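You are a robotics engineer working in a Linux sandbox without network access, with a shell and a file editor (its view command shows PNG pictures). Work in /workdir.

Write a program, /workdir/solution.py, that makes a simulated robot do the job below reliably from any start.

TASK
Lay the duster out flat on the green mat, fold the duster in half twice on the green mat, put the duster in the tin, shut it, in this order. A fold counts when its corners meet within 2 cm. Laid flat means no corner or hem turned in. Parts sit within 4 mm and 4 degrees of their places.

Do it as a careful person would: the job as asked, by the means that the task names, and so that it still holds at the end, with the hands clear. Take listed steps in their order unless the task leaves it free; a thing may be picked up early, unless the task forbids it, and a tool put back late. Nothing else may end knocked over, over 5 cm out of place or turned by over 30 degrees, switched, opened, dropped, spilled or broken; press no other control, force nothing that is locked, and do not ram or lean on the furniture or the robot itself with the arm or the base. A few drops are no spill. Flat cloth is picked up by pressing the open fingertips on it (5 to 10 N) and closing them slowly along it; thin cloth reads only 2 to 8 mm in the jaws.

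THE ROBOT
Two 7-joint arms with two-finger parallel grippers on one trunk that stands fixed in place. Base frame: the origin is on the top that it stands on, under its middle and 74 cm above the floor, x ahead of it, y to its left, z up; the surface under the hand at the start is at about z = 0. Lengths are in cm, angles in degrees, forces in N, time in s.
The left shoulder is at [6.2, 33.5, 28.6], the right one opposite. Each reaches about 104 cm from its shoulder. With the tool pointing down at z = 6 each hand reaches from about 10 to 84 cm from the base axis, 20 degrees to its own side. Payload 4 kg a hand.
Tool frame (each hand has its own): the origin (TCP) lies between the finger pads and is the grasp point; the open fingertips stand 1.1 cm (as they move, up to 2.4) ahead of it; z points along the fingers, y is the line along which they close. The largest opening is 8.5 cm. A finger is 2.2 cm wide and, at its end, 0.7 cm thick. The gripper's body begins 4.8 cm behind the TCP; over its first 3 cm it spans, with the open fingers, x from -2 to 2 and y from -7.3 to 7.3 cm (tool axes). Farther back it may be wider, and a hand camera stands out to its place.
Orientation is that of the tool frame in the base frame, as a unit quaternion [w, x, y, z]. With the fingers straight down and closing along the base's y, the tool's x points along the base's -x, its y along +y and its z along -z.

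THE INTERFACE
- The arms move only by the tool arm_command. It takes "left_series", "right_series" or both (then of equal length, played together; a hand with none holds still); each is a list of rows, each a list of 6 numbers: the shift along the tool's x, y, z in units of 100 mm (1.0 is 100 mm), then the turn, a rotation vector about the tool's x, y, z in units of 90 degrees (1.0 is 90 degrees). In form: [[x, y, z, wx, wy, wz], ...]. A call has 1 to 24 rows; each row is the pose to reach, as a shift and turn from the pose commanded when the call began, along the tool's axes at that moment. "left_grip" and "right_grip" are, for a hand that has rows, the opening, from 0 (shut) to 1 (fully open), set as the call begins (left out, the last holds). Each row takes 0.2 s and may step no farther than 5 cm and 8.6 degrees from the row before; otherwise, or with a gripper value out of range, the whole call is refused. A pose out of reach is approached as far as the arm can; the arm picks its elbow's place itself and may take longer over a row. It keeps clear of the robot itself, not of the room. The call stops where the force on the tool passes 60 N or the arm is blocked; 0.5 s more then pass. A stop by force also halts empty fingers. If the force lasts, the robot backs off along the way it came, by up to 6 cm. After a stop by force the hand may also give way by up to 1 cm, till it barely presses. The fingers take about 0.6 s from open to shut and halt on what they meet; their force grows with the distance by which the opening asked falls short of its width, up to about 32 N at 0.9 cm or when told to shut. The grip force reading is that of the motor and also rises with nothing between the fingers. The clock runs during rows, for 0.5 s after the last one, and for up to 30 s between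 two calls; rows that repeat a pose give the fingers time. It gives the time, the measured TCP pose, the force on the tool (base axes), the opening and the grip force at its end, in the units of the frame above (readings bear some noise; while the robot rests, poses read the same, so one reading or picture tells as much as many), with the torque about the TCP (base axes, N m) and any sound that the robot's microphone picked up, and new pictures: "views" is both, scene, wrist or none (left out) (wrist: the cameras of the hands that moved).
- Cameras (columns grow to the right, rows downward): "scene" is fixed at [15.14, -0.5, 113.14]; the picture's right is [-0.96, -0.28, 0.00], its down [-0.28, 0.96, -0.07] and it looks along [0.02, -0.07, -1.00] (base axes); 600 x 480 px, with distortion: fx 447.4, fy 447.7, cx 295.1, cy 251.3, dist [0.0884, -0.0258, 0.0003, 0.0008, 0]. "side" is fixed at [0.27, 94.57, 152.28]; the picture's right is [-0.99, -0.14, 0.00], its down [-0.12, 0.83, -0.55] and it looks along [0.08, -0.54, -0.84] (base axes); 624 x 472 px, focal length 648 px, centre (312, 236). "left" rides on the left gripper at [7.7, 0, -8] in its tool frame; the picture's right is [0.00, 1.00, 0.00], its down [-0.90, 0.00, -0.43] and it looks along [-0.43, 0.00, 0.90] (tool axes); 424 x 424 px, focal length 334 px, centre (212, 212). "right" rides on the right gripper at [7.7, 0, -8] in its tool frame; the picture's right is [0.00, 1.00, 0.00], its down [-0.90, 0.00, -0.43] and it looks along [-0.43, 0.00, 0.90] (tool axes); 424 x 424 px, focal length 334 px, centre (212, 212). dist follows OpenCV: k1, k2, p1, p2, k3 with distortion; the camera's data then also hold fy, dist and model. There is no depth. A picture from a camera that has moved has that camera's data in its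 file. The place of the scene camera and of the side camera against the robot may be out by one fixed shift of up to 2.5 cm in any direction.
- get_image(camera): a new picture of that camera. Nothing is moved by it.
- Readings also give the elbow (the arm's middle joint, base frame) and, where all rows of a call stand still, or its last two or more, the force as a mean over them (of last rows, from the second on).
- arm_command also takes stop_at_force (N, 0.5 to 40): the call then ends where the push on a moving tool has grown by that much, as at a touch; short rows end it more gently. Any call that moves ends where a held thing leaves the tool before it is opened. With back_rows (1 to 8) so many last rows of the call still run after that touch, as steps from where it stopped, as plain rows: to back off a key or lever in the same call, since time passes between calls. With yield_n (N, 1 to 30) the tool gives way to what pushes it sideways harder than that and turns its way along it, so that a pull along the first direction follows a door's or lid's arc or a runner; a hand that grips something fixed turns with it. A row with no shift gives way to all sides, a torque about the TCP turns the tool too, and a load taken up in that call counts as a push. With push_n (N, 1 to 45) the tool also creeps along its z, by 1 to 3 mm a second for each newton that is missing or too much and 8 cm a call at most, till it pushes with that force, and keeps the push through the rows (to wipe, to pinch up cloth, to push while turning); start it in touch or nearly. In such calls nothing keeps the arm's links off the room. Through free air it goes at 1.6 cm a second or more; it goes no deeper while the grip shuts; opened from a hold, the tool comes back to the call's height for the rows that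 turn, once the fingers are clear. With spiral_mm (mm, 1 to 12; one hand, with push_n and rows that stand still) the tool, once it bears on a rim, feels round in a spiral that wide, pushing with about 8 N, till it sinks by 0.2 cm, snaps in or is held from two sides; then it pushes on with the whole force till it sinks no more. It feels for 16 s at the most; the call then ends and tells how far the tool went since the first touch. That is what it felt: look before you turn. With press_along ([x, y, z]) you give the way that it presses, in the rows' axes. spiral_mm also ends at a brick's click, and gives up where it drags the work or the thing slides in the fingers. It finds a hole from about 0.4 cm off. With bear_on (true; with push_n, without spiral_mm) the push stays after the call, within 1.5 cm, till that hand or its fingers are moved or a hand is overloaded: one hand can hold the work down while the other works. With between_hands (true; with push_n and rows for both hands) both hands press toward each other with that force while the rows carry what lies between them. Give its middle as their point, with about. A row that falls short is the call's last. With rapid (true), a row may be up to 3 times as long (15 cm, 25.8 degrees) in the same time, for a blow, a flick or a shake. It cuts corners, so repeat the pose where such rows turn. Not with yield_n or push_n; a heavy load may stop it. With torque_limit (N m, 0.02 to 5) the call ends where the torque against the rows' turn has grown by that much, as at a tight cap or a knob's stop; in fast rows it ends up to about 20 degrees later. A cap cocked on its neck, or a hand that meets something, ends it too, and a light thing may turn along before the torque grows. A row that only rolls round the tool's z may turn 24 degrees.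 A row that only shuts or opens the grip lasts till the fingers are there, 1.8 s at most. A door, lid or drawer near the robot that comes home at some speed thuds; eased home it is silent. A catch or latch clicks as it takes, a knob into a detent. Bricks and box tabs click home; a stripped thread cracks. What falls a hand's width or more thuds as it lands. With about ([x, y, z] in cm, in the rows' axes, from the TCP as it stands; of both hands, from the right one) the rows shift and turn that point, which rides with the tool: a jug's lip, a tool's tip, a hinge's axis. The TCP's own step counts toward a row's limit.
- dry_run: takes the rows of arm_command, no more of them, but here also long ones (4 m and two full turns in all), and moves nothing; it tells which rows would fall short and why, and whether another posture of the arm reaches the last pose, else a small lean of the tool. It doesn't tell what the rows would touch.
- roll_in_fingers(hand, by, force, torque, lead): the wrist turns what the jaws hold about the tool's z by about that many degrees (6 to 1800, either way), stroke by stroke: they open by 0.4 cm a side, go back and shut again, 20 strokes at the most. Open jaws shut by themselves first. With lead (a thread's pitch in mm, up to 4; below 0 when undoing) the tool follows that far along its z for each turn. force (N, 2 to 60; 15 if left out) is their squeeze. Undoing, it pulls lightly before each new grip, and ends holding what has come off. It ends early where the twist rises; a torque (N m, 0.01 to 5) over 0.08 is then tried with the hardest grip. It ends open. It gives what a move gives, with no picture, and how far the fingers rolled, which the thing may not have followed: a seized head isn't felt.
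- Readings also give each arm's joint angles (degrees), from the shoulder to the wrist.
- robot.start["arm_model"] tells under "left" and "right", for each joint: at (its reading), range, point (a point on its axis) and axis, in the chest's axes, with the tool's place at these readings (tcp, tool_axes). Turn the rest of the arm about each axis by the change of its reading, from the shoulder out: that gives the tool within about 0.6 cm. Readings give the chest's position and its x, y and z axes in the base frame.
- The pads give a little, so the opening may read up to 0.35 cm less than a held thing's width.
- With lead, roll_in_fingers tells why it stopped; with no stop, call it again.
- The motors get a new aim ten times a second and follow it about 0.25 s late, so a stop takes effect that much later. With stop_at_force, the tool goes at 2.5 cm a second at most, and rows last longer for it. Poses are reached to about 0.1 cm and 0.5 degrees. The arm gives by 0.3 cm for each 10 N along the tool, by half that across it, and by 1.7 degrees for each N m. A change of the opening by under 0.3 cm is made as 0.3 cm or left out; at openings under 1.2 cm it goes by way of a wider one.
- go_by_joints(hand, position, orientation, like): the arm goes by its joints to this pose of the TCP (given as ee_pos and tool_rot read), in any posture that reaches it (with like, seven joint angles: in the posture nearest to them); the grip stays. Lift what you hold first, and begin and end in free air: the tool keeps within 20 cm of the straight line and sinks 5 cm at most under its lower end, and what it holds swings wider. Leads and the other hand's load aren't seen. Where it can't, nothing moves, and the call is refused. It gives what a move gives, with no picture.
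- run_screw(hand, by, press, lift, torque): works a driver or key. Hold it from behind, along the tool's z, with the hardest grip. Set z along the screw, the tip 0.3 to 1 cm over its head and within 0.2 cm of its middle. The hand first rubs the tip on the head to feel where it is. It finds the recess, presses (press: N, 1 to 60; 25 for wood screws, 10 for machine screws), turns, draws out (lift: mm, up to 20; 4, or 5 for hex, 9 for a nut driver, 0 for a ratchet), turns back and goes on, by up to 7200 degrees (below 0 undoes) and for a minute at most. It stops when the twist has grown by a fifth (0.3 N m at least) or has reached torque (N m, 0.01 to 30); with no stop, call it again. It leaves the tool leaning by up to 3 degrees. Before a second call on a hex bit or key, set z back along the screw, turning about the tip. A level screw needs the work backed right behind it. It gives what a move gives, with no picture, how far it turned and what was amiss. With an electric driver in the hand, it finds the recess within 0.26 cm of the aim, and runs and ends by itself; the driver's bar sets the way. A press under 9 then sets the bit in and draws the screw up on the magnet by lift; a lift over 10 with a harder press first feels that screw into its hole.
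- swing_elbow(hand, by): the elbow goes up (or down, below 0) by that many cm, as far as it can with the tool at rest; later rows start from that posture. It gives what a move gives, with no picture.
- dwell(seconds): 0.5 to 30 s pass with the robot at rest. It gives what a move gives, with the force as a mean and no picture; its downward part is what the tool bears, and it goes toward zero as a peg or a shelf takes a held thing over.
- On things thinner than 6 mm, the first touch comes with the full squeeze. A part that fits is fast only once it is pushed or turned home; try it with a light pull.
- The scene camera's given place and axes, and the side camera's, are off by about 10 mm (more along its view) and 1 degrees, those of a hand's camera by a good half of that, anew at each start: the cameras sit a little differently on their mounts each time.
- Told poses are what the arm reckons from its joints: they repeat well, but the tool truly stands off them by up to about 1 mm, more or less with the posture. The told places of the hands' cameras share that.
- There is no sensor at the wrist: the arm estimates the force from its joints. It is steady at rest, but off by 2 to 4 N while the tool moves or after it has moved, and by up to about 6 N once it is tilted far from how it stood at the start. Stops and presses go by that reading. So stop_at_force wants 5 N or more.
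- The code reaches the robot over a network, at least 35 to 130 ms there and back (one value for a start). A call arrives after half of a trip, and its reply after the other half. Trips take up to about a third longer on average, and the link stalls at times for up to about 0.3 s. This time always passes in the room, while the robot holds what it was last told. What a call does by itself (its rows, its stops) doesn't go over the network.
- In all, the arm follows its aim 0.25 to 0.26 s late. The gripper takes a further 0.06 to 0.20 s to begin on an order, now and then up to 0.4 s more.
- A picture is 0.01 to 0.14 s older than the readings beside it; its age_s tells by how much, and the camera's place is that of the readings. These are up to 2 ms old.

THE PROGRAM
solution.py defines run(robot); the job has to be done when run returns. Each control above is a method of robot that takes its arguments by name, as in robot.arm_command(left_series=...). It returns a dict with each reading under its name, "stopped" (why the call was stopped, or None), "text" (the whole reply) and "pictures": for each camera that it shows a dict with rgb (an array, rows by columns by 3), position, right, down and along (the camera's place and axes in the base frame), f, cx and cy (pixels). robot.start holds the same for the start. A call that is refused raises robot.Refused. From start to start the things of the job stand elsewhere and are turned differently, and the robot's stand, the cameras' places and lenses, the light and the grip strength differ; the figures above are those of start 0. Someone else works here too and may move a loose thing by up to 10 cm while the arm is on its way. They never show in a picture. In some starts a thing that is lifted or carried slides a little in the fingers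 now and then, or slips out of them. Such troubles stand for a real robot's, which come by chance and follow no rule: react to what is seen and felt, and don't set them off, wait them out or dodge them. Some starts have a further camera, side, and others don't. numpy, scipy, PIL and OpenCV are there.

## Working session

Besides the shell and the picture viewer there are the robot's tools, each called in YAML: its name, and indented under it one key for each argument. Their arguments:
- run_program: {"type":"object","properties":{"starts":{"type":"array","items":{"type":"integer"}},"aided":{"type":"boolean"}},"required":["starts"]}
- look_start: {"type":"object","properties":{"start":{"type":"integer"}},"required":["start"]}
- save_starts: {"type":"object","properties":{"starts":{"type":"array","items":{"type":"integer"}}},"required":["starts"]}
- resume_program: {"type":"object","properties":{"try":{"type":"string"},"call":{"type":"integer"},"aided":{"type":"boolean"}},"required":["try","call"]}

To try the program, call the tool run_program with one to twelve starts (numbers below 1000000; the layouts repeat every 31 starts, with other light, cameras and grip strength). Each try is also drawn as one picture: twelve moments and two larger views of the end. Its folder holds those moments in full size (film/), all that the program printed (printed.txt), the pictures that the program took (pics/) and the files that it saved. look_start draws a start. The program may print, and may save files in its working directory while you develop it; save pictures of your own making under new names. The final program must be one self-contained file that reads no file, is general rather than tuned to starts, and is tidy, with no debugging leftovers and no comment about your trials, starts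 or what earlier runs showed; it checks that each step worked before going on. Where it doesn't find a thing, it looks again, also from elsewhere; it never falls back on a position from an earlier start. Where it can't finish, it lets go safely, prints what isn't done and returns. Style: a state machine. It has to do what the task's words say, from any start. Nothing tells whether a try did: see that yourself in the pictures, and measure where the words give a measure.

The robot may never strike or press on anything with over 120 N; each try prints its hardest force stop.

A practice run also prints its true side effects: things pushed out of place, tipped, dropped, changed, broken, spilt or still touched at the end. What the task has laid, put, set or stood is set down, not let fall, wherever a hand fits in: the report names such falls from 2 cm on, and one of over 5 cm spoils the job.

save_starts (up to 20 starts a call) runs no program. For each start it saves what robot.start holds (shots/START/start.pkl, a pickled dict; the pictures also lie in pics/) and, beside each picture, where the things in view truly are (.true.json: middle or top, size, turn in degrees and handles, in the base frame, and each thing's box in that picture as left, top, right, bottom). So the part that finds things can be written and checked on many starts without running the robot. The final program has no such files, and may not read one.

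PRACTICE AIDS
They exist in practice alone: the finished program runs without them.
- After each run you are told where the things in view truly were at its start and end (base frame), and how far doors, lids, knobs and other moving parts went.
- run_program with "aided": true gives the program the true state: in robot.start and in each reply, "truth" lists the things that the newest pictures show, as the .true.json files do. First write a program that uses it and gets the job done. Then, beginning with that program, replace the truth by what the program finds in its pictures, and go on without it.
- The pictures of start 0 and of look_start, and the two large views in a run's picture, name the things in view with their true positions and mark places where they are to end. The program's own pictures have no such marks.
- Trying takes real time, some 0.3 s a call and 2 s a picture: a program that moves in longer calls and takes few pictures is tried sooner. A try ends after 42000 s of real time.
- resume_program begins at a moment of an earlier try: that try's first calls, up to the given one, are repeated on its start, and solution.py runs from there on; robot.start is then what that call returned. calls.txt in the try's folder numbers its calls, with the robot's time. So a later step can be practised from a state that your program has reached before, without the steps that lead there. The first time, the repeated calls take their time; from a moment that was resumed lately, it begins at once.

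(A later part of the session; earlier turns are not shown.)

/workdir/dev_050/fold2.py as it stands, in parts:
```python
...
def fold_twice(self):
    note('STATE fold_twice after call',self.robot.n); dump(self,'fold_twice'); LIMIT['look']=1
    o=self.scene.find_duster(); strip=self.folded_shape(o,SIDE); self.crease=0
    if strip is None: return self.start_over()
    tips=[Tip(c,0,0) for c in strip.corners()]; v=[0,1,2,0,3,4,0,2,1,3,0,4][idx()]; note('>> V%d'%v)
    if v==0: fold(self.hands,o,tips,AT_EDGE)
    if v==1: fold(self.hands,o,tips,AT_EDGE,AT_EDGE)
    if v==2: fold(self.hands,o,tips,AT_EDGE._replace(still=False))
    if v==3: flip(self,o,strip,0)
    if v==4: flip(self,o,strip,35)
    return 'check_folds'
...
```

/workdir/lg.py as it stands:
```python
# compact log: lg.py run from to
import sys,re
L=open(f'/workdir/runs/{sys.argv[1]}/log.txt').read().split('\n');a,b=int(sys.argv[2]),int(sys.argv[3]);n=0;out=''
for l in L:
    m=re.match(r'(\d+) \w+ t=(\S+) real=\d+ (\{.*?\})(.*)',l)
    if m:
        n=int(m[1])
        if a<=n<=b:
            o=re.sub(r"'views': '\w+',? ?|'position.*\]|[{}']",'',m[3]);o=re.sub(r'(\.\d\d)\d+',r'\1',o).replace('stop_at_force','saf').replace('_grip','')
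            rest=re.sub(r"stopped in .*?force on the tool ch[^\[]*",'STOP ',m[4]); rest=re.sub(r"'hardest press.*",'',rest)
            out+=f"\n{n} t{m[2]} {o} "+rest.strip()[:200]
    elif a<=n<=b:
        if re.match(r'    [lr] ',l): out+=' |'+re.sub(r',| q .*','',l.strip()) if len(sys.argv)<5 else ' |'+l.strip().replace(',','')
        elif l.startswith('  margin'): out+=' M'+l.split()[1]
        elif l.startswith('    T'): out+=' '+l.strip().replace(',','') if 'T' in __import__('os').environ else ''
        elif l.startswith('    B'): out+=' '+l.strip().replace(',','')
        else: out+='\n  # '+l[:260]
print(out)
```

run_program:
  starts: [406,407,408,410,411,412,413,414,415,416,417,421]
  aided: true

```text
start 406: the program ran to its end; ended at 922 s after 456 calls; force stops 0; side effects: none; picture: runs/050_start406/film.png
truly, at the start (base frame, cm): duster middle [9.8, -16.3, 1.7], its own corners [[6.0, -12.4, 0.1], [7.4, -27.2, 0.3], [13.6, -26.5, 0.1], [16.1, -3.4, 0.2]], 40% lying open; green mat top [15.0, 17.0, 0.2], turned -90.0 degrees; tin top [40.0, -9.5, 0.4], turned 107.0 degrees; tin middle [40.0, -9.5, 2.5], turned 107.0 degrees; tin lid middle [31.8, -34.5, 1.8], turned 77.0 degrees
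truly, at the end (base frame, cm): duster middle [19.5, 16.3, 0.6], its own corners [[30.8, 31.4, 0.7], [34.5, 4.7, 0.4], [7.3, 2.6, 1.3], [5.6, 25.7, 0.6]], 92% lying open; green mat top [15.0, 17.0, 0.2], turned -90.0 degrees; tin top [54.2, -9.5, 0.4], turned 90.0 degrees; tin middle [54.2, -9.5, 2.5], turned 90.0 degrees; tin lid middle [31.8, -34.5, 1.8], turned 77.0 degrees; new screen middle [24.0, 46.5, 1.3], turned -90.0 degrees; screen rest middle [23.5, 46.5, 0.6], turned -90.0 degrees; yellow scrap tray middle [8.0, 45.5, 1.3], turned -90.0 degrees; keypad phone leaflet middle [43.4, 64.0, 13.3], turned -90.0 degrees
ENOUGH

start 407: the program ran to its end; ended at 541 s after 286 calls; force stops 0; side effects: none; picture: runs/050_start407/film.png
truly, at the start (base frame, cm): duster middle [9.5, -15.5, 1.7], its own corners [[5.4, -13.0, 0.1], [11.1, -24.6, 0.6], [14.1, -25.8, 0.5], [13.3, -2.4, 0.1]], 39% lying open; green mat top [15.0, 17.0, 0.2], turned -90.0 degrees; tin top [41.3, -15.0, 0.4], turned -140.0 degrees; tin middle [41.3, -15.0, 2.5], turned -140.0 degrees; tin lid middle [27.8, -41.8, 1.8], turned -78.0 degrees
truly, at the end (base frame, cm): duster middle [38.7, -14.1, 0.9], its own corners [[30.2, -13.2, 2.1], [30.8, -12.3, 3.4], [30.2, -12.8, 2.0], [30.1, -12.9, 0.5]], 26% lying open; green mat top [15.0, 17.0, 0.2], turned -90.0 degrees; tin top [41.4, -15.1, 0.4], turned -140.0 degrees; tin middle [41.4, -15.1, 2.5], turned -140.0 degrees; tin lid middle [27.8, -41.8, 1.8], turned -78.0 degrees; red battery cover middle [17.5, 64.0, 2.4], turned -90.0 degrees; inner frame middle [17.5, 64.0, 2.4], turned -90.0 degrees; keypad phone leaflet middle [43.4, 64.0, 13.3], turned -90.0 degrees; new screen middle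 [24.0, 46.5, 1.3], turned -90.0 degrees; screen rest middle [23.5, 46.5, 0.6], turned -90.0 degrees; yellow scrap tray middle [8.0, 45.5, 1.3], turned -90.0 degrees
ENOUGH

start 408: the program ran to its end; ended at 516 s after 244 calls; force stops 0; side effects: none; picture: runs/050_start408/film.png
truly, at the start (base frame, cm): duster middle [7.7, -16.3, 1.8], its own corners [[2.5, -15.2, 0.1], [7.8, -26.5, 0.1], [8.5, -26.4, 0.5], [12.1, -3.9, 0.1]], 30% lying open; green mat top [15.0, 17.0, 0.2], turned -90.0 degrees; tin top [45.0, -8.5, 0.4], turned -13.0 degrees; tin middle [45.0, -8.5, 2.5], turned -13.0 degrees; tin lid middle [37.2, -36.4, 1.8], turned -63.0 degrees
truly, at the end (base frame, cm): duster middle [45.4, -6.2, 0.8], its own corners [[40.1, 1.0, 1.7], [41.0, 1.6, 2.0], [42.7, 1.2, 2.7], [42.5, 1.3, 0.5]], 27% lying open; green mat top [15.0, 17.0, 0.2], turned -90.0 degrees; tin top [45.2, -8.5, 0.4], turned -13.0 degrees; tin middle [45.2, -8.5, 2.5], turned -13.0 degrees; tin lid middle [37.2, -36.4, 1.8], turned -63.0 degrees; red battery cover middle [17.5, 64.0, 2.4], turned -90.0 degrees; inner frame middle [17.5, 64.0, 2.4], turned -90.0 degrees; keypad phone leaflet middle [43.4, 64.0, 13.3], turned -90.0 degrees; new screen middle [24.0, 46.5, 1.3], turned -90.0 degrees; screen rest middle [23.5, 46.5, 0.6], turned -90.0 degrees; yellow scrap tray middle [8.0, 45.5, 1.3], turned -90.0 degrees
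ENOUGH

start 410: the program ran to its end; ended at 518 s after 257 calls; force stops 0; side effects: none; picture: runs/050_start410/film.png
truly, at the start (base frame, cm): duster middle [9.1, -15.8, 1.7], its own corners [[3.7, -15.0, 0.1], [9.0, -26.4, 0.1], [13.0, -25.5, 0.3], [14.0, -2.2, 0.5]], 38% lying open; green mat top [15.0, 17.0, 0.2], turned -90.0 degrees; tin top [48.3, -1.7, 0.4], turned 23.0 degrees; tin middle [48.3, -1.7, 2.5], turned 23.0 degrees; tin lid middle [38.9, -34.9, 1.8], turned 36.0 degrees
truly, at the end (base frame, cm): duster middle [46.7, 0.8, 1.1], its own corners [[38.6, 3.9, 2.3], [39.6, 4.3, 3.5], [37.8, 3.6, 1.8], [39.5, 4.3, 0.5]], 25% lying open; green mat top [15.0, 17.0, 0.2], turned -90.0 degrees; tin top [48.5, -1.7, 0.4], turned 22.0 degrees; tin middle [48.5, -1.7, 2.5], turned 22.0 degrees; tin lid middle [38.9, -34.9, 1.8], turned 36.0 degrees; red battery cover middle [17.5, 64.0, 2.4], turned -90.0 degrees; inner frame middle [17.5, 64.0, 2.4], turned -90.0 degrees; keypad phone leaflet middle [43.4, 64.0, 13.3], turned -90.0 degrees; new screen middle [24.0, 46.5, 1.3], turned -90.0 degrees; screen rest middle [23.5, 46.5, 0.6], turned -90.0 degrees; yellow scrap tray middle [8.0, 45.5, 1.3], turned -90.0 degrees
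ENOUGH

start 411: the program ran to its end; ended at 886 s after 452 calls; force stops 0; side effects: none; picture: runs/050_start411/film.png
truly, at the start (base frame, cm): duster middle [9.6, -16.4, 2.0], its own corners [[4.8, -12.3, 0.2], [8.7, -26.4, 0.5], [11.3, -25.2, 2.4], [14.7, -4.0, 0.2]], 33% lying open; green mat top [15.0, 17.0, 0.2], turned -90.0 degrees; tin top [34.8, -1.1, 0.6], turned 165.0 degrees; tin middle [34.8, -1.2, 2.7], turned 165.0 degrees; tin lid middle [37.7, -36.8, 1.8], turned -156.0 degrees
truly, at the end (base frame, cm): duster middle [21.6, 20.9, 0.7], its own corners [[35.6, 23.0, 1.0], [36.4, 16.5, 0.1], [11.3, 8.0, 1.1], [11.8, 15.9, 2.1]], 57% lying open; green mat top [15.0, 17.0, 0.2], turned -90.0 degrees; tin top [53.0, -1.1, 0.4], turned -180.0 degrees; tin middle [53.0, -1.1, 2.5], turned -180.0 degrees; tin lid middle [37.7, -36.8, 1.8], turned -156.0 degrees; new screen middle [24.0, 46.5, 1.3], turned -90.0 degrees; screen rest middle [23.5, 46.5, 0.6], turned -90.0 degrees; yellow scrap tray middle [8.0, 45.5, 1.3], turned -90.0 degrees; keypad phone leaflet middle [43.4, 64.0, 13.3], turned -90.0 degrees; red battery cover middle [17.5, 64.0, 2.4], turned -90.0 degrees; inner frame middle [17.5, 64.0, 2.4], turned -90.0 degrees
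ENOUGH

start 412: the program ran to its end; ended at 579 s after 281 calls; force stops 0; side effects: none; picture: runs/050_start412/film.png
truly, at the start (base frame, cm): duster middle [10.0, -14.5, 1.8], its own corners [[5.1, -11.8, 0.1], [12.5, -23.7, 0.1], [12.6, -24.7, 0.1], [13.1, -2.9, 0.3]], 33% lying open; green mat top [15.0, 17.0, 0.2], turned -90.0 degrees; tin top [43.8, -10.2, 0.4], turned -142.0 degrees; tin middle [43.8, -10.2, 2.5], turned -142.0 degrees; tin lid middle [36.9, -37.2, 1.8], turned -91.0 degrees
truly, at the end (base frame, cm): duster middle [41.7, -8.5, 0.9], its own corners [[32.9, -7.5, 1.7], [34.3, -6.1, 3.5], [33.7, -6.6, 2.1], [33.5, -6.7, 0.6]], 26% lying open; green mat top [15.0, 17.0, 0.2], turned -90.0 degrees; tin top [43.8, -10.1, 0.4], turned -143.0 degrees; tin middle [43.8, -10.1, 2.5], turned -143.0 degrees; tin lid middle [36.9, -37.2, 1.8], turned -91.0 degrees; red battery cover middle [17.5, 64.0, 2.4], turned -90.0 degrees; keypad phone leaflet middle [43.4, 64.0, 13.3], turned -90.0 degrees; new screen middle [24.0, 46.5, 1.3], turned -90.0 degrees; screen rest middle [23.5, 46.5, 0.6], turned -90.0 degrees; yellow scrap tray middle [8.0, 45.5, 1.3], turned -90.0 degrees
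ENOUGH

start 413: the program ran to its end; ended at 501 s after 250 calls; force stops 0; side effects: none; picture: runs/050_start413/film.png
truly, at the start (base frame, cm): duster middle [7.4, -15.2, 1.6], its own corners [[7.5, -13.6, 0.1], [4.7, -24.4, 0.4], [7.4, -26.1, 0.1], [15.8, -4.5, 0.1]], 36% lying open; green mat top [15.0, 17.0, 0.2], turned -90.0 degrees; tin top [42.0, -10.4, 0.4], turned 20.0 degrees; tin middle [42.0, -10.4, 2.5], turned 20.0 degrees; tin lid middle [32.5, -38.0, 1.8], turned -82.0 degrees
truly, at the end (base frame, cm): duster middle [39.5, -6.4, 1.2], its own corners [[33.1, -8.1, 1.5], [33.6, -7.8, 2.0], [35.0, -8.4, 1.2], [36.0, -6.7, 3.0]], 20% lying open; green mat top [15.0, 17.0, 0.2], turned -90.0 degrees; tin top [42.2, -10.4, 0.4], turned 21.0 degrees; tin middle [42.2, -10.4, 2.5], turned 21.0 degrees; tin lid middle [32.5, -38.0, 1.8], turned -82.0 degrees; keypad phone leaflet middle [43.4, 64.0, 13.3], turned -90.0 degrees; new screen middle [24.0, 46.5, 1.3], turned -90.0 degrees; screen rest middle [23.5, 46.5, 0.6], turned -90.0 degrees; yellow scrap tray middle [8.0, 45.5, 1.3], turned -90.0 degrees
ENOUGH

start 414: the program ran to its end; ended at 453 s after 223 calls; force stops 0; side effects: none; picture: runs/050_start414/film.png
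truly, at the start (base frame, cm): duster middle [7.4, -16.6, 1.5], its own corners [[6.2, -13.6, 0.1], [5.0, -26.4, 2.2], [8.5, -26.6, 0.1], [14.1, -4.7, 0.1]], 35% lying open; green mat top [15.0, 17.0, 0.2], turned -90.0 degrees; tin top [41.4, -9.1, 0.4], turned -145.0 degrees; tin middle [41.4, -9.1, 2.5], turned -145.0 degrees; tin lid middle [32.9, -38.6, 1.8], turned -163.0 degrees
truly, at the end (base frame, cm): duster middle [41.5, -9.7, 1.1], its own corners [[32.6, -9.4, 1.2], [32.7, -9.1, 1.1], [32.8, -9.1, 0.8], [32.9, -5.0, 1.0]], 25% lying open; green mat top [15.0, 17.0, 0.2], turned -90.0 degrees; tin top [41.6, -9.3, 0.4], turned -145.0 degrees; tin middle [41.6, -9.3, 2.5], turned -145.0 degrees; tin lid middle [32.9, -38.6, 1.8], turned -163.0 degrees; keypad phone leaflet middle [43.4, 64.0, 13.3], turned -90.0 degrees; new screen middle [24.0, 46.5, 1.3], turned -90.0 degrees; screen rest middle [23.5, 46.5, 0.6], turned -90.0 degrees; yellow scrap tray middle [8.0, 45.5, 1.3], turned -90.0 degrees
ENOUGH

start 415: the program ran to its end; ended at 845 s after 404 calls; force stops 0; side effects: none; picture: runs/050_start415/film.png
truly, at the start (base frame, cm): duster middle [9.6, -16.7, 1.7], its own corners [[4.2, -14.1, 0.1], [10.2, -26.0, 0.5], [14.6, -26.5, 0.1], [15.7, -4.3, 0.1]], 40% lying open; green mat top [15.0, 17.0, 0.2], turned -90.0 degrees; tin top [46.4, -12.5, 0.4], turned 16.0 degrees; tin middle [46.4, -12.5, 2.5], turned 16.0 degrees; tin lid middle [38.1, -39.3, 1.8], turned 62.0 degrees
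truly, at the end (base frame, cm): duster middle [24.2, 15.0, 0.5], its own corners [[8.7, 22.8, 3.4], [15.7, -1.5, 1.4], [41.3, 6.6, 0.2], [28.5, 25.9, 0.3]], 87% lying open; green mat top [15.0, 17.0, 0.2], turned -90.0 degrees; tin top [52.8, -18.4, 0.4], turned 17.0 degrees; tin middle [52.8, -18.4, 2.5], turned 17.0 degrees; tin lid middle [38.1, -39.3, 1.8], turned 62.0 degrees; new screen middle [24.0, 46.5, 1.3], turned -90.0 degrees; screen rest middle [23.5, 46.5, 0.6], turned -90.0 degrees; yellow scrap tray middle [8.0, 45.5, 1.3], turned -90.0 degrees; red battery cover middle [17.5, 64.0, 2.4], turned -90.0 degrees; keypad phone leaflet middle [43.4, 64.0, 13.3], turned -90.0 degrees; inner frame middle [17.5, 64.0, 2.4], turned -90.0 degrees
ENOUGH

start 416: the program ran to its end; ended at 482 s after 238 calls; force stops 0; side effects: none; picture: runs/050_start416/film.png
truly, at the start (base frame, cm): duster middle [11.0, -14.7, 1.9], its own corners [[5.2, -12.3, 0.1], [7.0, -22.9, 2.4], [15.6, -25.1, 0.7], [14.3, -2.1, 0.1]], 37% lying open; green mat top [15.0, 17.0, 0.2], turned -90.0 degrees; tin top [45.9, -3.6, 0.4], turned 78.0 degrees; tin middle [45.9, -3.6, 2.5], turned 78.0 degrees; tin lid middle [37.1, -37.6, 1.8], turned 18.0 degrees
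truly, at the end (base frame, cm): duster middle [45.8, -1.1, 0.8], its own corners [[40.5, 5.9, 2.3], [41.5, 6.5, 3.0], [41.5, 6.5, 0.6], [42.1, 6.4, 0.5]], 26% lying open; green mat top [15.0, 17.0, 0.2], turned -90.0 degrees; tin top [46.0, -3.6, 0.4], turned 77.0 degrees; tin middle [46.0, -3.6, 2.5], turned 77.0 degrees; tin lid middle [37.1, -37.6, 1.8], turned 18.0 degrees; red battery cover middle [17.5, 64.0, 2.4], turned -90.0 degrees; inner frame middle [17.5, 64.0, 2.4], turned -90.0 degrees; keypad phone leaflet middle [43.4, 64.0, 13.3], turned -90.0 degrees; new screen middle [24.0, 46.5, 1.3], turned -90.0 degrees; screen rest middle [23.5, 46.5, 0.6], turned -90.0 degrees; yellow scrap tray middle [8.0, 45.5, 1.3], turned -90.0 degrees
ENOUGH

start 417: the program ran to its end; ended at 903 s after 453 calls; force stops 0; side effects: none; picture: runs/050_start417/film.png
truly, at the start (base frame, cm): duster middle [11.2, -17.8, 1.9], its own corners [[6.4, -14.6, 0.1], [10.1, -27.7, 0.6], [17.0, -27.5, 0.2], [15.0, -5.8, 0.2]], 35% lying open; green mat top [15.0, 17.0, 0.2], turned -90.0 degrees; tin top [42.4, -2.8, 0.5], turned -135.0 degrees; tin middle [42.5, -2.8, 2.6], turned -135.0 degrees; tin lid middle [23.4, -43.1, 1.8], turned 97.0 degrees
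truly, at the end (base frame, cm): duster middle [23.9, 10.3, 0.4], its own corners [[34.6, 26.1, 0.3], [32.9, 0.5, 0.3], [13.5, -5.9, 0.3], [7.8, 20.7, 0.3]], 94% lying open; green mat top [15.0, 17.0, 0.2], turned -90.0 degrees; tin top [50.3, -19.1, 0.4], turned -137.0 degrees; tin middle [50.3, -19.1, 2.5], turned -137.0 degrees; tin lid middle [23.4, -43.1, 1.8], turned 97.0 degrees; red battery cover middle [17.5, 64.0, 2.4], turned -90.0 degrees; inner frame middle [17.5, 64.0, 2.4], turned -90.0 degrees; keypad phone leaflet middle [43.4, 64.0, 13.3], turned -90.0 degrees; new screen middle [24.0, 46.5, 1.3], turned -90.0 degrees; screen rest middle [23.5, 46.5, 0.6], turned -90.0 degrees; yellow scrap tray middle [8.0, 45.5, 1.3], turned -90.0 degrees
ENOUGH

start 421: the program ran to its end; ended at 518 s after 253 calls; force stops 0; side effects: none; picture: runs/050_start421/film.png
truly, at the start (base frame, cm): duster middle [5.9, -16.4, 1.6], its own corners [[1.4, -11.7, 0.1], [3.3, -25.5, 0.5], [10.5, -27.0, 2.5], [10.3, -3.1, 0.1]], 38% lying open; green mat top [15.0, 17.0, 0.2], turned -90.0 degrees; tin top [48.5, 1.0, 0.4], turned -90.0 degrees; tin middle [48.5, 1.0, 2.5], turned -90.0 degrees; tin lid middle [31.1, -39.0, 1.8], turned -119.0 degrees
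truly, at the end (base frame, cm): duster middle [48.3, 3.5, 0.8], its own corners [[42.2, 9.3, 2.6], [42.2, 10.1, 1.9], [42.5, 10.3, 2.0], [42.4, 10.3, 0.5]], 26% lying open; green mat top [15.0, 17.0, 0.2], turned -90.0 degrees; tin top [48.7, 1.3, 0.4], turned -91.0 degrees; tin middle [48.7, 1.3, 2.5], turned -91.0 degrees; tin lid middle [31.1, -39.0, 1.8], turned -119.0 degrees; red battery cover middle [17.5, 64.0, 2.4], turned -90.0 degrees; inner frame middle [17.5, 64.0, 2.4], turned -90.0 degrees; keypad phone leaflet middle [43.4, 64.0, 13.3], turned -90.0 degrees; new screen middle [24.0, 46.5, 1.3], turned -90.0 degrees; screen rest middle [23.5, 46.5, 0.6], turned -90.0 degrees; yellow scrap tray middle [8.0, 45.5, 1.3], turned -90.0 degrees
ENOUGH
```

```bash
cd /workdir; python3 t19.py 050 | cut -c1-330; python3 t54.py 050 | cut -c1-150
```

```text
406              f1 [ 0.0  0.0][ 0.0  0.0] | fol 1.3 [ 0.3 -0.7][ 0.5 -0.3][-0.1 -0.1] z1.0 | tin 18.1 [ 1.9 -0.9][ 16.8   1.9][ 10.3   5.6] at[-7.9  6.3]
407              f1 [ 0.0 -0.1][ 0.0  0.0] | fol 1.2 [ 0.6 -0.1][ 0.6  0.8][ 0.1 -0.3] z1.0 | tin 2.6 [ 0.1 -1.5][ 0.9  0.9][ 0.0  0.4] at[-7.7  5.5] | tin 2.5 [ 0.1 -1.4][ 0.9  0.9][ 0.1  0.4] at[-7.4  7.8] | tin 2.7 [ 0.1 -0.7][ 1.1 -0.0][ 0.3  0.0] at[-7.4  8.9] | tin 3.0 [-0.1 -0.3][ 0.9  0.0][ 0.1  0.0] at[-7.2  8.9]
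408              f1 [ 0.1  0.1][ 0.1 -0.1] | fol 1.3 [-0.1 -0.6][-0.3  0.0][ 0.1 -0.2] z1.1 | tin 3.4 [-1.9 -2.6][-1.3 -1.2][ 0.1  0.2] at[-5.4  8.1] | tin 2.7 [-2.1 -1.2][-1.3 -0.0][ 0.2  0.0] at[-4.9  8.9] | tin 2.8 [-2.3 -0.8][-1.5 -0.0][ 0.2 -0.1] at[-4.8  8.9]
410              f1 [ 0.3  0.1][ 0.1  0.0] | fol 0.8 [ 0.0 -0.4][ 0.6  0.0][-0.1 -0.4] z0.3 | tin 2.5 [-0.9 -2.2][ 0.2 -0.3][-1.8 -1.8] at[-7.0  7.6] | tin 2.6 [-1.1 -1.2][ 0.3 -0.0][-1.9 -0.9] at[-5.9  9.0] | tin 3.0 [-1.0 -0.0][ 0.1 -0.0][-1.8 -0.0] at[-6.1  8.9]
411              f1 [ 0.2 -0.7][ 0.0 -0.3] | fol 4.0 [ 0.0 -1.6][ 2.8  0.9][-0.2 -1.5] z1.3
412              f1 [ 0.3 -0.2][ 0.0 -0.4] | fol 0.9 [ 0.1 -0.2][ 0.1  0.6][ 0.0 -0.3] z0.8 | tin 3.3 [-0.8 -2.0][ 0.7  0.9][-0.0  0.3] at[-7.2  6.1] | tin 2.9 [-1.1 -1.8][ 0.6  0.2][-0.1  0.2] at[-6.4  8.7] | tin 2.9 [-1.3 -1.2][ 0.6  0.0][ 0.0  0.0] at[-6.3  9.0] | tin 3.1 [-1.0 -0.3][ 1.0 -0.0][ 0.2 -0.0] at[-6.2  8.9]
413              f1 [ 0.3 -0.1][ 0.1 -0.3] | fol 1.6 [-0.1 -0.8][-0.1 -0.1][ 0.0 -0.4] z1.4 | tin 3.8 [-1.2 -3.5][-0.8 -2.4][ 0.1  0.1] at[-5.6  8.9] | tin 3.2 [-3.1 -0.6][-2.6  0.0][-1.3  0.1] at[-3.6  8.9] | tin 3.7 [-3.6 -0.9][-2.8 -0.4][-1.6 -1.5] at[-3.4  8.9] | tin 3.6 [-3.2 -0.3][-2.6 -0.2][-1.5 -1.2] at[-4.5  5.7]
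414              f1 [ 0.0  0.3][ 0.3 -0.3] | fol 0.9 [-0.2 -0.4][ 0.0  0.0][ 0.0 -0.5] z0.8 | tin 4.4 [-2.8 -3.4][-2.5 -3.2][-2.4 -3.3] at[-4.7  8.5]
415              f1 [ 0.1 -0.3][ 0.1 -0.2] | fol 1.0 [-0.1 -0.8][ 0.0  0.1][ 0.0 -0.4] z0.6 | tin 15.2 [-2.7 -4.9][ 9.8  2.9][ 4.2  4.1] at[-5.9  8.9]
416              f1 [ 0.3 -0.5][ 0.1 -0.3] | fol 1.5 [-0.2 -0.2][-0.4  0.5][ 0.0 -0.4] z1.5 | tin 2.4 [-0.7 -1.9][-0.1 -0.2][-0.0  0.1] at[-7.0  6.9] | tin 2.3 [-0.8 -1.8][-0.3 -0.2][-0.0  0.2] at[-6.9  8.3] | tin 2.1 [-0.7 -1.5][-0.1  0.1][ 0.0  0.0] at[-6.8  8.8] | tin 2.6 [-1.4 -0.8][-0.6 -0.0][-0.6 -0.0] at[-6.0  8.9]
417              f1 [ 0.1 -0.2][-0.1 -0.2] | fol 1.4 [-0.4 -0.7][-0.2  0.1][ 0.0 -0.3] z1.1 | tin 19.1 [-2.2 -5.4][ 13.8   4.5][ 10.7   5.3] at[-6.6  7.6]
421              f1 [ 0.2 -0.2][ 0.1 -0.2] | fol 1.9 [ 0.9 -0.1][ 0.5  0.8][ 0.0 -0.3] z1.7 | tin 2.8 [-0.2 -2.1][-0.1 -0.7][-0.0  0.1] at[-6.3  7.9] | tin 2.7 [-0.2 -1.9][-0.2 -0.5][ 0.1  0.0] at[-6.6  8.9] | tin 2.4 [-0.2 -1.4][-0.1 -0.2][ 0.2  0.0] at[-6.5  9.1] | tin 2.3 [-0.2 -1.0][-0.2 -0.2][ 0.1  0.0] at[-6.5  8.9]
050_start406 250 max 16.9 along [-5.6 -6.4  0.  -3.6] side [  0.   -1.9 -10.3 -16.8] z [0.7 1.8 4.7 7.3] lag [1.1  0.12]
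050_start407 257 max 2.6 along [-0.9 -0.6  0.  -2.5] side [ 0.  -0.  -0.9 -0.1] z [0.5 0.7 1.1 1.3] lag [2.2 0. ]
050_start407 266 max 2.5 along [-0.9 -0.5  0.  -2.3] side [ 0.  -0.1 -0.9 -0.1] z [0.5 0.8 1.2 1.3] lag [2.3 0. ]
050_start407 275 max 1.3 along [-0.  -0.7  0.  -0.1] side [ 0.  -0.1 -0.3 -1.1] z [0.5 1.8 1.8 3. ] lag [ 1.4 -0.1]
050_start407 284 max 1.1 along [-0.   0.  -0.3 -0. ] side [ 0.  -0.1  0.1 -0.9] z [0.5 2.  2.1 3.4] lag [ 1.3 -0.1]
050_start408 224 max 3.4 along [-0.2  0.  -1.4 -2.8] side [ 0.  -0.1  1.3  1.9] z [0.6 0.9 1.  1.5] lag [2.6  0.05]
050_start408 233 max 2.6 along [-0.  -1.2 -0.   0. ] side [ 0.   2.1  1.3 -0.2] z [0.6 1.5 1.7 2.4] lag [ 1.3  -0.02]
050_start408 242 max 2.6 along [ 0.  -0.8 -0.  -0.1] side [ 0.   2.3  1.5 -0.2] z [0.5 1.7 2.  2.7] lag [ 0.9  -0.08]
050_start410 237 max 2.5 along [ 0.  -1.8 -0.3 -2.2] side [ 0.   1.8 -0.2  0.9] z [0.6 0.8 0.9 0.9] lag [2.2  0.12]
050_start410 246 max 2.3 along [ 0.  -1.2 -0.9 -0. ] side [ 0.   1.1  1.9 -0.3] z [0.5 1.6 1.6 2.7] lag [ 1.6  -0.02]
050_start410 255 max 1.9 along [ 0. -0. -0. -0.] side [ 0.   1.8  1.  -0.1] z [0.5 1.8 2.3 3.5] lag [ 0.7  -0.02]
050_start412 252 max 3.3 along [-0.9 -0.6 -2.9  0. ] side [ 0.   0.   0.8 -0.7] z [0.5 0.7 0.9 1. ] lag [2.5  0.12]
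050_start412 261 max 2.6 along [-0.2  0.  -2.  -0. ] side [ 0.   0.1  1.1 -0.6] z [0.6 0.7 0.9 2.1] lag [ 1.8  -0.02]
050_start412 270 max 2.2 along [-0.  -1.2 -0.   0. ] side [ 0.   1.3  0.  -0.6] z [0.7 1.2 1.8 3. ] lag [1.6  0.02]
050_start412 279 max 2.0 along [ 0.  -0.3 -0.  -0. ] side [ 0.   1.  -0.2 -1. ] z [0.6 1.7 2.1 3.5] lag [ 1.2  -0.08]
050_start413 221 max 3.8 along [-0.1 -2.4  0.  -3.5] side [ 0.   0.8 -0.1  1.2] z [0.7 1.  1.6 1.7] lag [3.5 0. ]
050_start413 230 max 3.2 along [-0.7 -0.  -0.1  0. ] side [ 0.  -0.6 -3.1 -1.9] z [2.3 2.4 2.4 4.5] lag [ 2.6  -0.02]
050_start413 239 max 3.7 along [ 0.  -0.9 -0.4 -1.5] side [0.  3.6 2.8 1.6] z [4.2 4.3 4.6 6.1] lag [ 1.7 -0.1]
050_start413 248 max 3.2 along [-1.2 -0.3 -0.2  0. ] side [ 0.   1.7  1.1 -1.5] z [1.2 1.5 2.  3. ] lag [4.   0.18]
050_start414 221 max 4.4 along [-3.3  0.  -3.2 -3.4] side [ 0.  -2.4  0.1  0.3] z [0.8 1.  1.1 1.2] lag [0.6 0.1]
050_start415 219 max 14.7 along [ 0.  -9.  -4.1 -1.3] side [ 0.   7.   4.2 -5.6] z [0.3 0.5 1.8 4.3] lag [0.6  0.15]
050_start416 209 max 2.1 along [-0.1  0.  -0.3 -2. ] side [0.  0.  0.1 0.7] z [0.6 0.9 1.3 1.9] lag [1.6  0.02]
050_start416 218 max 2.2 along [-0.2  0.  -0.4 -2. ] side [0.  0.  0.3 0.8] z [0.6 0.9 1.2 1.6] lag [1.6  0.05]
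050_start416 227 max 1.7 along [-0.1 -0.1  0.  -1.6] side [0.  0.  0.1 0.7] z [0.5 0.7 1.7 1.8] lag [1.6  0.02]
050_start416 236 max 1.7 along [ 0.  -0.  -0.8 -0. ] side [0.  0.6 1.4 0.6] z [0.5 0.6 2.3 3. ] lag [1.   0.02]
050_start417 213 max 18.8 along [  0.   -5.3 -10.7  -0.8] side [ 0.  10.7 12.9 -3.1] z [0.1 0.9 3.  6.2] lag [3.4 0.3]
050_start421 224 max 2.2 along [-0.1 -0.8  0.  -2.2] side [0.  0.1 0.  0.2] z [0.5 1.  1.  2.3] lag [ 1.9  -0.02]
050_start421 233 max 1.9 along [-0.  -0.5  0.  -1.9] side [ 0.   0.2 -0.1  0.2] z [0.5 1.3 1.5 2.4] lag [1.6 0. ]
050_start421 242 max 1.5 along [-0.  -0.2  0.  -1.4] side [ 0.   0.1 -0.2  0.2] z [0.5 1.9 2.  2.4] lag [1.2 0. ]
050_start421 251 max 1.0 along [-0.  -0.2  0.  -1. ] side [ 0.   0.2 -0.1  0.2] z [0.5 1.9 2.  2.6] lag [ 0.6  -0.02]
```

```bash
cd /workdir; for n in 406 411 415 417 413 414; do echo "== $n"; grep -E '^(STATE|PRINT|>> start_over|>> E|== misfit|== lies_in)' runs/050_start$n/log.txt | sed 's/after call //; s/STATE //; s/== misfit \[R.*\] ->/mf/' | cut -c1-70 | tr '\n' ';'; echo; done
```

```text
== 406
find_things 0 t 0.0;make_room 21 t 56.6;make_room 30 t 73.7;spread 32 t 76.4;spread 51 t 117.7;spread 86 t 195.3;spread 107 t 239.9;spread 125 t 270.6;spread 134 t 287.8;fold_once 140 t 300.5;fold_twice 168 t 353.8;mf [0.50 0.28];check_folds 213 t 443.8;mf [0.34 0.26];put_back 215 t 446.8;put_back 224 t 465.2;stow 226 t 467.9;mf [0.35 0.25];check_tin 250 t 513.4;== lies_in_tin [. R([40.15, -9.48] 15.4 [18.4, 18.4] t5.0)] -> False;>> start_over [.];make_room 252 t 515.8;make_room 261 t 532.7;spread 263 t 535.3;spread 285 t 586.7;spread 321 t 661.7;spread 356 t 729.8;spread 392 t 796.1;spread 403 t 819.3;spread 412 t 837.5;spread 423 t 859.5;PRINT ENOUGH;
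== 411
find_things 0 t 0.0;make_room 22 t 62.2;make_room 31 t 80.2;spread 33 t 83.0;spread 53 t 125.8;spread 88 t 202.9;spread 107 t 239.4;spread 125 t 272.3;spread 135 t 288.4;spread 167 t 350.1;spread 187 t 387.3;spread 205 t 415.5;spread 214 t 433.4;spread 223 t 450.5;fold_once 225 t 454.5;fold_twice 252 t 503.6;mf [0.72 0.29];check_folds 297 t 591.9;mf [0.42 0.80];>> start_over [.];make_room 299 t 595.0;spread 301 t 598.7;spread 334 t 660.2;spread 381 t 746.2;spread 414 t 809.5;PRINT ENOUGH;
== 415
find_things 0 t 0.0;make_room 21 t 59.0;make_room 30 t 75.8;spread 32 t 78.5;spread 51 t 121.8;spread 86 t 201.5;spread 98 t 232.1;spread 107 t 248.9;fold_once 109 t 252.6;fold_twice 136 t 302.0;mf [0.57 0.31];check_folds 181 t 395.9;mf [0.27 0.11];put_back 183 t 399.0;put_back 193 t 423.1;stow 195 t 425.7;mf [0.25 0.11];check_tin 219 t 473.0;== lies_in_tin [. R([46.52, -12.54] 14.8 [18.4, 18.4] t5.0)] -> False;>> start_over [.];make_room 221 t 475.3;make_room 230 t 491.5;make_room 239 t 506.0;make_room 248 t 521.0;spread 250 t 523.7;spread 273 t 581.5;spread 311 t 666.3;spread 346 t 742.1;PRINT ENOUGH;
== 417
find_things 0 t 0.0;make_room 21 t 56.2;make_room 30 t 72.8;spread 32 t 75.4;spread 52 t 114.2;spread 89 t 194.0;spread 101 t 224.4;fold_once 103 t 227.9;fold_twice 130 t 277.5;mf [0.41 0.13];check_folds 175 t 367.7;mf [0.30 0.29];put_back 177 t 370.8;put_back 187 t 394.2;stow 189 t 396.8;mf [0.29 0.25];check_tin 213 t 441.4;== lies_in_tin [. R([42.62, -2.72] 45.6 [18.6, 18.6] t5.0)] -> False;>> start_over [.];make_room 215 t 443.6;make_room 224 t 459.6;spread 226 t 462.3;spread 250 t 521.7;spread 298 t 622.6;spread 336 t 695.6;spread 346 t 719.2;spread 355 t 734.1;spread 365 t 750.9;spread 383 t 780.0;spread 393 t 796.0;spread 429 t 858.0;spread 443 t 885.0;PRINT ENOUGH;
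== 413
find_things 0 t 0.0;make_room 21 t 56.7;make_room 28 t 69.6;make_room 39 t 87.8;spread 41 t 90.5;spread 60 t 131.5;spread 95 t 208.4;spread 107 t 239.6;fold_once 111 t 247.8;fold_twice 138 t 298.0;mf [0.44 0.22];check_folds 183 t 389.3;mf [0.20 0.10];put_back 185 t 393.8;put_back 195 t 413.2;stow 197 t 416.0;mf [0.22 0.07];check_tin 221 t 461.4;== lies_in_tin [. R([42.16, -10.41] 21.3 [18.5, 18.5] t5.0)] -> True;>> E 5.0 3.0;check_tin 230 t 475.2;== lies_in_tin [. R([42.19, -10.38] 21.3 [18.5, 18.5] t5.0)] -> True;>> E 5.0 3.0;check_tin 239 t 487.1;== lies_in_tin [. R([42.16, -10.4] 21.3 [18.5, 18.5] t5.0)] -> True;>> E 5.0 3.0;check_tin 248 t 498.8;== lies_in_tin [. R([42.17, -10.38] 21.3 [18.5, 18.5] t5.0)] -> True;PRINT ENOUGH;
== 414
find_things 0 t 0.0;make_room 21 t 56.1;make_room 28 t 69.6;make_room 39 t 88.3;spread 41 t 90.9;spread 61 t 130.9;spread 96 t 201.2;spread 109 t 235.6;fold_once 111 t 239.2;fold_twice 138 t 290.5;mf [0.42 0.15];check_folds 183 t 379.4;mf [0.27 0.12];put_back 185 t 382.7;put_back 195 t 402.9;stow 197 t 405.6;mf [0.28 0.11];check_tin 221 t 450.4;== lies_in_tin [. R([41.55, -9.29] 35.0 [18.4, 18.4] t5.0)] -> True;>> E 5.0 0.6;PRINT ENOUGH;
```

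```bash
cd /workdir; python3 t42.py 050 | cut -c1-260; cat t35.py | head -30; python3 lg.py 050_start417 189 215 | cut -c1-210
```

```text
050 406  o5.2 p13.0 tilt6.0 w [0.79] 0.79 chg 16.3 in +0.1 -0.1 -0.2 -0.6 -1.1 -1.2 -0.7 z 2.59 2.53 2.65 2.77 2.84 2.84 2.88 2.84
050 407  o5.6 p13.0 tilt5.6 w [0.29, 0.29, 0.33] 0.33 chg 0.4 in -0.0 -0.4 +0.1 -0.5 -0.5 -0.5 -0.8 -0.8 z 2.48 2.43 2.52 2.69 2.73 2.82 2.84 2.83 2.91
050 408  o5.2 p13.0 tilt6.0 w [1.04] 1.04 chg 2.2 in +0.1 -0.3 -0.2 -0.3 -0.4 -0.6 -0.1 z 2.49 2.51 2.56 2.72 2.79 2.81 2.81 2.82
050 410  o5.2 p13.0 tilt6.0 w [0.59] 0.59 chg 1.4 in +0.1 -0.4 -0.3 -0.3 -0.6 -0.7 -0.2 z 2.53 2.49 2.55 2.71 2.78 2.83 2.81 2.75
050 412  o5.2 p13.0 tilt6.0 w [0.32] 0.28 chg 1.2 in +0.1 -0.2 -0.2 -0.4 -0.5 -0.6 -0.4 z 2.51 2.48 2.54 2.67 2.76 2.77 2.80 2.75
050 413  o5.2 p13.0 tilt6.0 w [0.84] 0.8 chg 2.5 in +0.0 -0.3 -0.4 -0.4 -0.7 -0.7 -0.2 z 2.48 2.45 2.55 2.70 2.75 2.78 2.77 2.74
050 414  o5.2 p13.0 tilt6.0 w [0.5] 0.4 chg 4.1 in +0.1 -0.2 -0.3 -0.2 -0.4 -0.5 -0.4 z 2.45 2.41 2.51 2.63 2.73 2.74 2.71 2.67
050 415  o5.2 p13.0 tilt6.0 w [0.99] 0.99 chg 13.8 in +0.1 -0.2 -0.3 -0.4 -0.5 -0.6 -0.2 z 2.51 2.48 2.55 2.71 2.78 2.82 2.85 2.79
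050 416  o5.2 p13.0 tilt6.0 w [0.99] 0.33 chg 1.4 in +0.1 -0.3 -0.2 -0.3 -0.5 -0.5 -0.1 z 2.51 2.49 2.58 2.73 2.77 2.81 2.81 2.80
050 417  o5.2 p13.0 tilt6.0 w [0.72] 0.19 chg 18.0 in +0.1 -0.3 -0.4 -0.3 -0.6 -0.8 -0.1 z 2.54 2.51 2.62 2.71 2.80 2.84 2.84 2.83
050 421  o5.2 p13.0 tilt6.0 w [1.07] 1.05 chg 0.8 in +0.0 -0.1 -0.2 -0.3 +0.1 -0.0 +0.0 z 2.53 2.51 2.62 2.72 2.81 2.87 2.83 2.80
# corner offsets through the stow
import sys,glob,re,ast,numpy as np
np.set_printoptions(precision=1,suppress=True,floatmode='fixed',sign=' ',linewidth=200)
for run in sys.argv[1:]:
    st=None; order=None; pend=False; last=None; print(run)
    for l in open(f'runs/{run}/log.txt'):
        if l.startswith('STATE'): st=l.split()[1]; pend=True
        m=re.match(r'(\d+) \w+ t=',l)
        if m: n=int(m[1])
        if l.startswith('    r ['): p=np.array(ast.literal_eval(l[6:l.index(']')+1])); w=l.split(' w ')[1].split()[0]
        if l.startswith('    T'):
            T=np.array(ast.literal_eval(l[6:l.index(' top')]))
            if pend and st=='fold_twice':
                near=np.argsort(T[:,1])[:2]; far=np.argsort(T[:,1])[2:]
                order=[far[np.argmin(T[far,2])],far[np.argmax(T[far,2])],near[np.argmax(T[near,2])],near[np.argmin(T[near,2])]]; pend=False
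            if st in('stow','check_tin') and order and (last is None or abs(T-last).max()>.15):
                last=T; P=T[order]; print(' ',n,'w',w,'z%.0f'%p[2],'D%.1f'%np.linalg.norm(P[:,None]-P,axis=-1).max(),P[0]-p,'|',*(P[1:]-P[0]))

189 t396.8   |r [38.89 -6.15 26.87] F [-0.8 -0.1 -1.5] w 8.52 0.0 B tin [42.6 -2.8 2.6] -135.0 1 B tin lid [23.4 -43.1 1.8] 97.0 0
  # == follow [R([42.62, -2.73] 45.6 [18.6, 18.6] t5.0) [.]] -> 1.00
  # == free_place [R([42.62, -2.73] 45.6 [18.6, 18.6] t5.0) R([42.44, -2.78] 45.5 [18.6, 18.6] t0.0) R([23.58, -43.1] 7.3 [18.3, 18.3] t1.5) [R([24.05, 21.84] 0.2 [17.1, 17.1] t0.0)]] -> [R([42.44, -2.78] 45.5 
  # STATE stow after call 189 t 396.8 M8.6
190 t400.1 right: 1.0  |r [20.41 18.11 37.91] F [0.2 -0.4 -0.5] w 8.52 0.1
191 t400.9   |r [20.4 18.11 37.9] F [0.0 -0.3 0.2] w 8.52 0.0 B tin [42.6 -2.8 2.6] -135.0 1 B tin lid [23.4 -43.1 1.8] 97.0 0
  # == find_duster [.] -> Outline(a0.259 open1.00 [Tip([31.4, 15.0] 139 q0.96) Tip([31.3, 28.7] -136 q0.97) Tip([17.0, 28.7] -48 q0.76) Tip([17.2, 14.6] 46 q0.97)])
  # == misfit [R([24.08, 21.79] 90.8 [14.1, 14.1] t0.0)] -> [0.29 0.25] M8.6
192 t403.2 right: 0.61  |r [19.18 16.05 13.78] F [-0.8 -0.5 0.6] w 5.21 0.0
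193 t404.0   |r [19.17 16.04 13.83] F [-0.5 -0.4 1.0] w 5.21 0.0 B tin [42.6 -2.8 2.6] -135.0 1 B tin lid [23.4 -43.1 1.8] 97.0 0
  # == hover [. right [24.1, 16.4, 0.5, 0.8, 0.1, -6.0] 5.20] -> Outline(a0.169 open0.48 [Tip([16.7, 14.7] 46 q0.85)])
  # == differs [] -> False
194 t405.7 right: 0.61  |r [24.25 16.31 3.72] F [1.4 -0.1 0.2] w 5.21 0.0
195 t407.3 saf: 5 STOP |r [24.27 16.29 2.54] F [1.5 0.2 1.5] w 5.23 0.3
196 t408.2 push_n: 13.2  |r [24.28 16.39 2.54] F [1.3 -3.1 11.6] M [-0.34 0.49 -0.02] w 5.33 2.7
197 t409.4 right: 0.61, push_n: 13.2  |r [24.28 16.43 2.51] F [1.4 -5.5 13.4] M [-0.45 0.31 -0.04] w 5.4 4.9
198 t411.0 right: np.float64(0.52), push_n: 13.2  |r [24.28 16.5 2.62] F [0.4 -9.2 11.0] M [-0.41 0.3 0.02] w 4.61 5.3
199 t412.6 right: np.float64(0.43), push_n: 13.2  |r [24.3 16.77 2.71] F [0.6 -10.1 12.9] M [-0.77 0.14 0.1] w 3.79 5.8
200 t413.8 right: np.float64(0.34), push_n: 13.2  |r [24.3 17.26 2.8] F [0.0 -9.9 12.6] M [-0.4 0.09 0.06] w 2.95 5.0
201 t414.9 right: np.float64(0.25), push_n: 13.2  |r [24.31 17.37 2.84] F [0.5 -12.2 12.9] M [-0.49 0.21 0.09] w 2.11 5.0
202 t416.1 right: np.float64(0.16), push_n: 13.2  |r [24.32 17.64 2.84] F [0.9 -11.7 13.7] M [-0.38 0.3 -0.05] w 1.27 5.1
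203 t417.7 right: 0.05, push_n: 4.2  |r [24.18 18.52 2.83] F [1.1 0.3 2.1] M [-0.11 0.16 -0.02] w 0.77 11.3
204 t418.9 right: 0.0, push_n: 3.2  |r [24.3 18.52 2.78] F [-0.2 0.8 3.2] M [-0.21 0.14 -0.03] w 0.77 11.2
205 t419.6   |r [24.3 18.52 2.78] F [-0.1 0.7 3.3] w 0.77 11.3
206 t420.3   |r [24.33 18.4 3.19] F [0.4 1.9 -0.3] w 0.72 10.5
  # == pinch [. right [24.2, 16.5, 0.5, 0.8, 0.1, -6.0] 5.20 13.00 90.81 0.50] -> True M6.2
207 t422.7   |r [24.12 21.96 21.35] F [0.2 0.6 -1.2] w 0.72 10.2 M11.5
208 t426.1   |r [39.84 0.05 21.26] F [0.3 1.0 -0.2] w 0.19 27.3
209 t426.9   |r [39.83 0.05 21.25] F [0.5 1.0 -0.3] w 0.19 28.0 B tin [42.6 -2.8 2.6] -135.0 1 B tin lid [23.4 -43.1 1.8] 97.0 0
  # == follow [R([42.64, -2.68] 45.6 [18.6, 18.6] t5.0) [.]] -> 0.62 M17.4
210 t429.0   |r [31.84 7.86 17.25] F [1.0 0.2 0.1] w 0.19 28.3 M4.6
211 t439.0 saf: 12  |r [44.72 -4.59 3.95] F [0.1 -0.6 1.4] w 0.19 27.8
212 t440.1 right: 0.30  |r [45.63 -5.42 4.2] F [0.0 -0.6 -0.3] w 2.59 0.1
213 t441.4   |r [45.56 -5.48 14.25] F [0.9 -0.5 -1.1] w 2.59 0.1
  # STATE check_tin after call 213 t 441.4
214 t442.8 right: 1.0  |r [39.09 -6.14 26.78] F [-0.5 -0.4 -0.7] w 8.52 0.0
215 t443.6   |r [39.19 -6.12 26.77] F [-0.5 0.4 -1.4] w 8.52 0.1 B tin [42.6 -2.8 2.6] -135.0 1 B tin lid [23.4 -43.1 1.8] 97.0 0
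  # == follow [R([42.62, -2.72] 45.6 [18.6, 18.6] t5.0) [.]] -> 0.88
  # == lies_in_tin [. R([42.62, -2.72] 45.6 [18.6, 18.6] t5.0)] -> False
  # >> start_over [.]
  # STATE make_room after call 215 t 443.6
```

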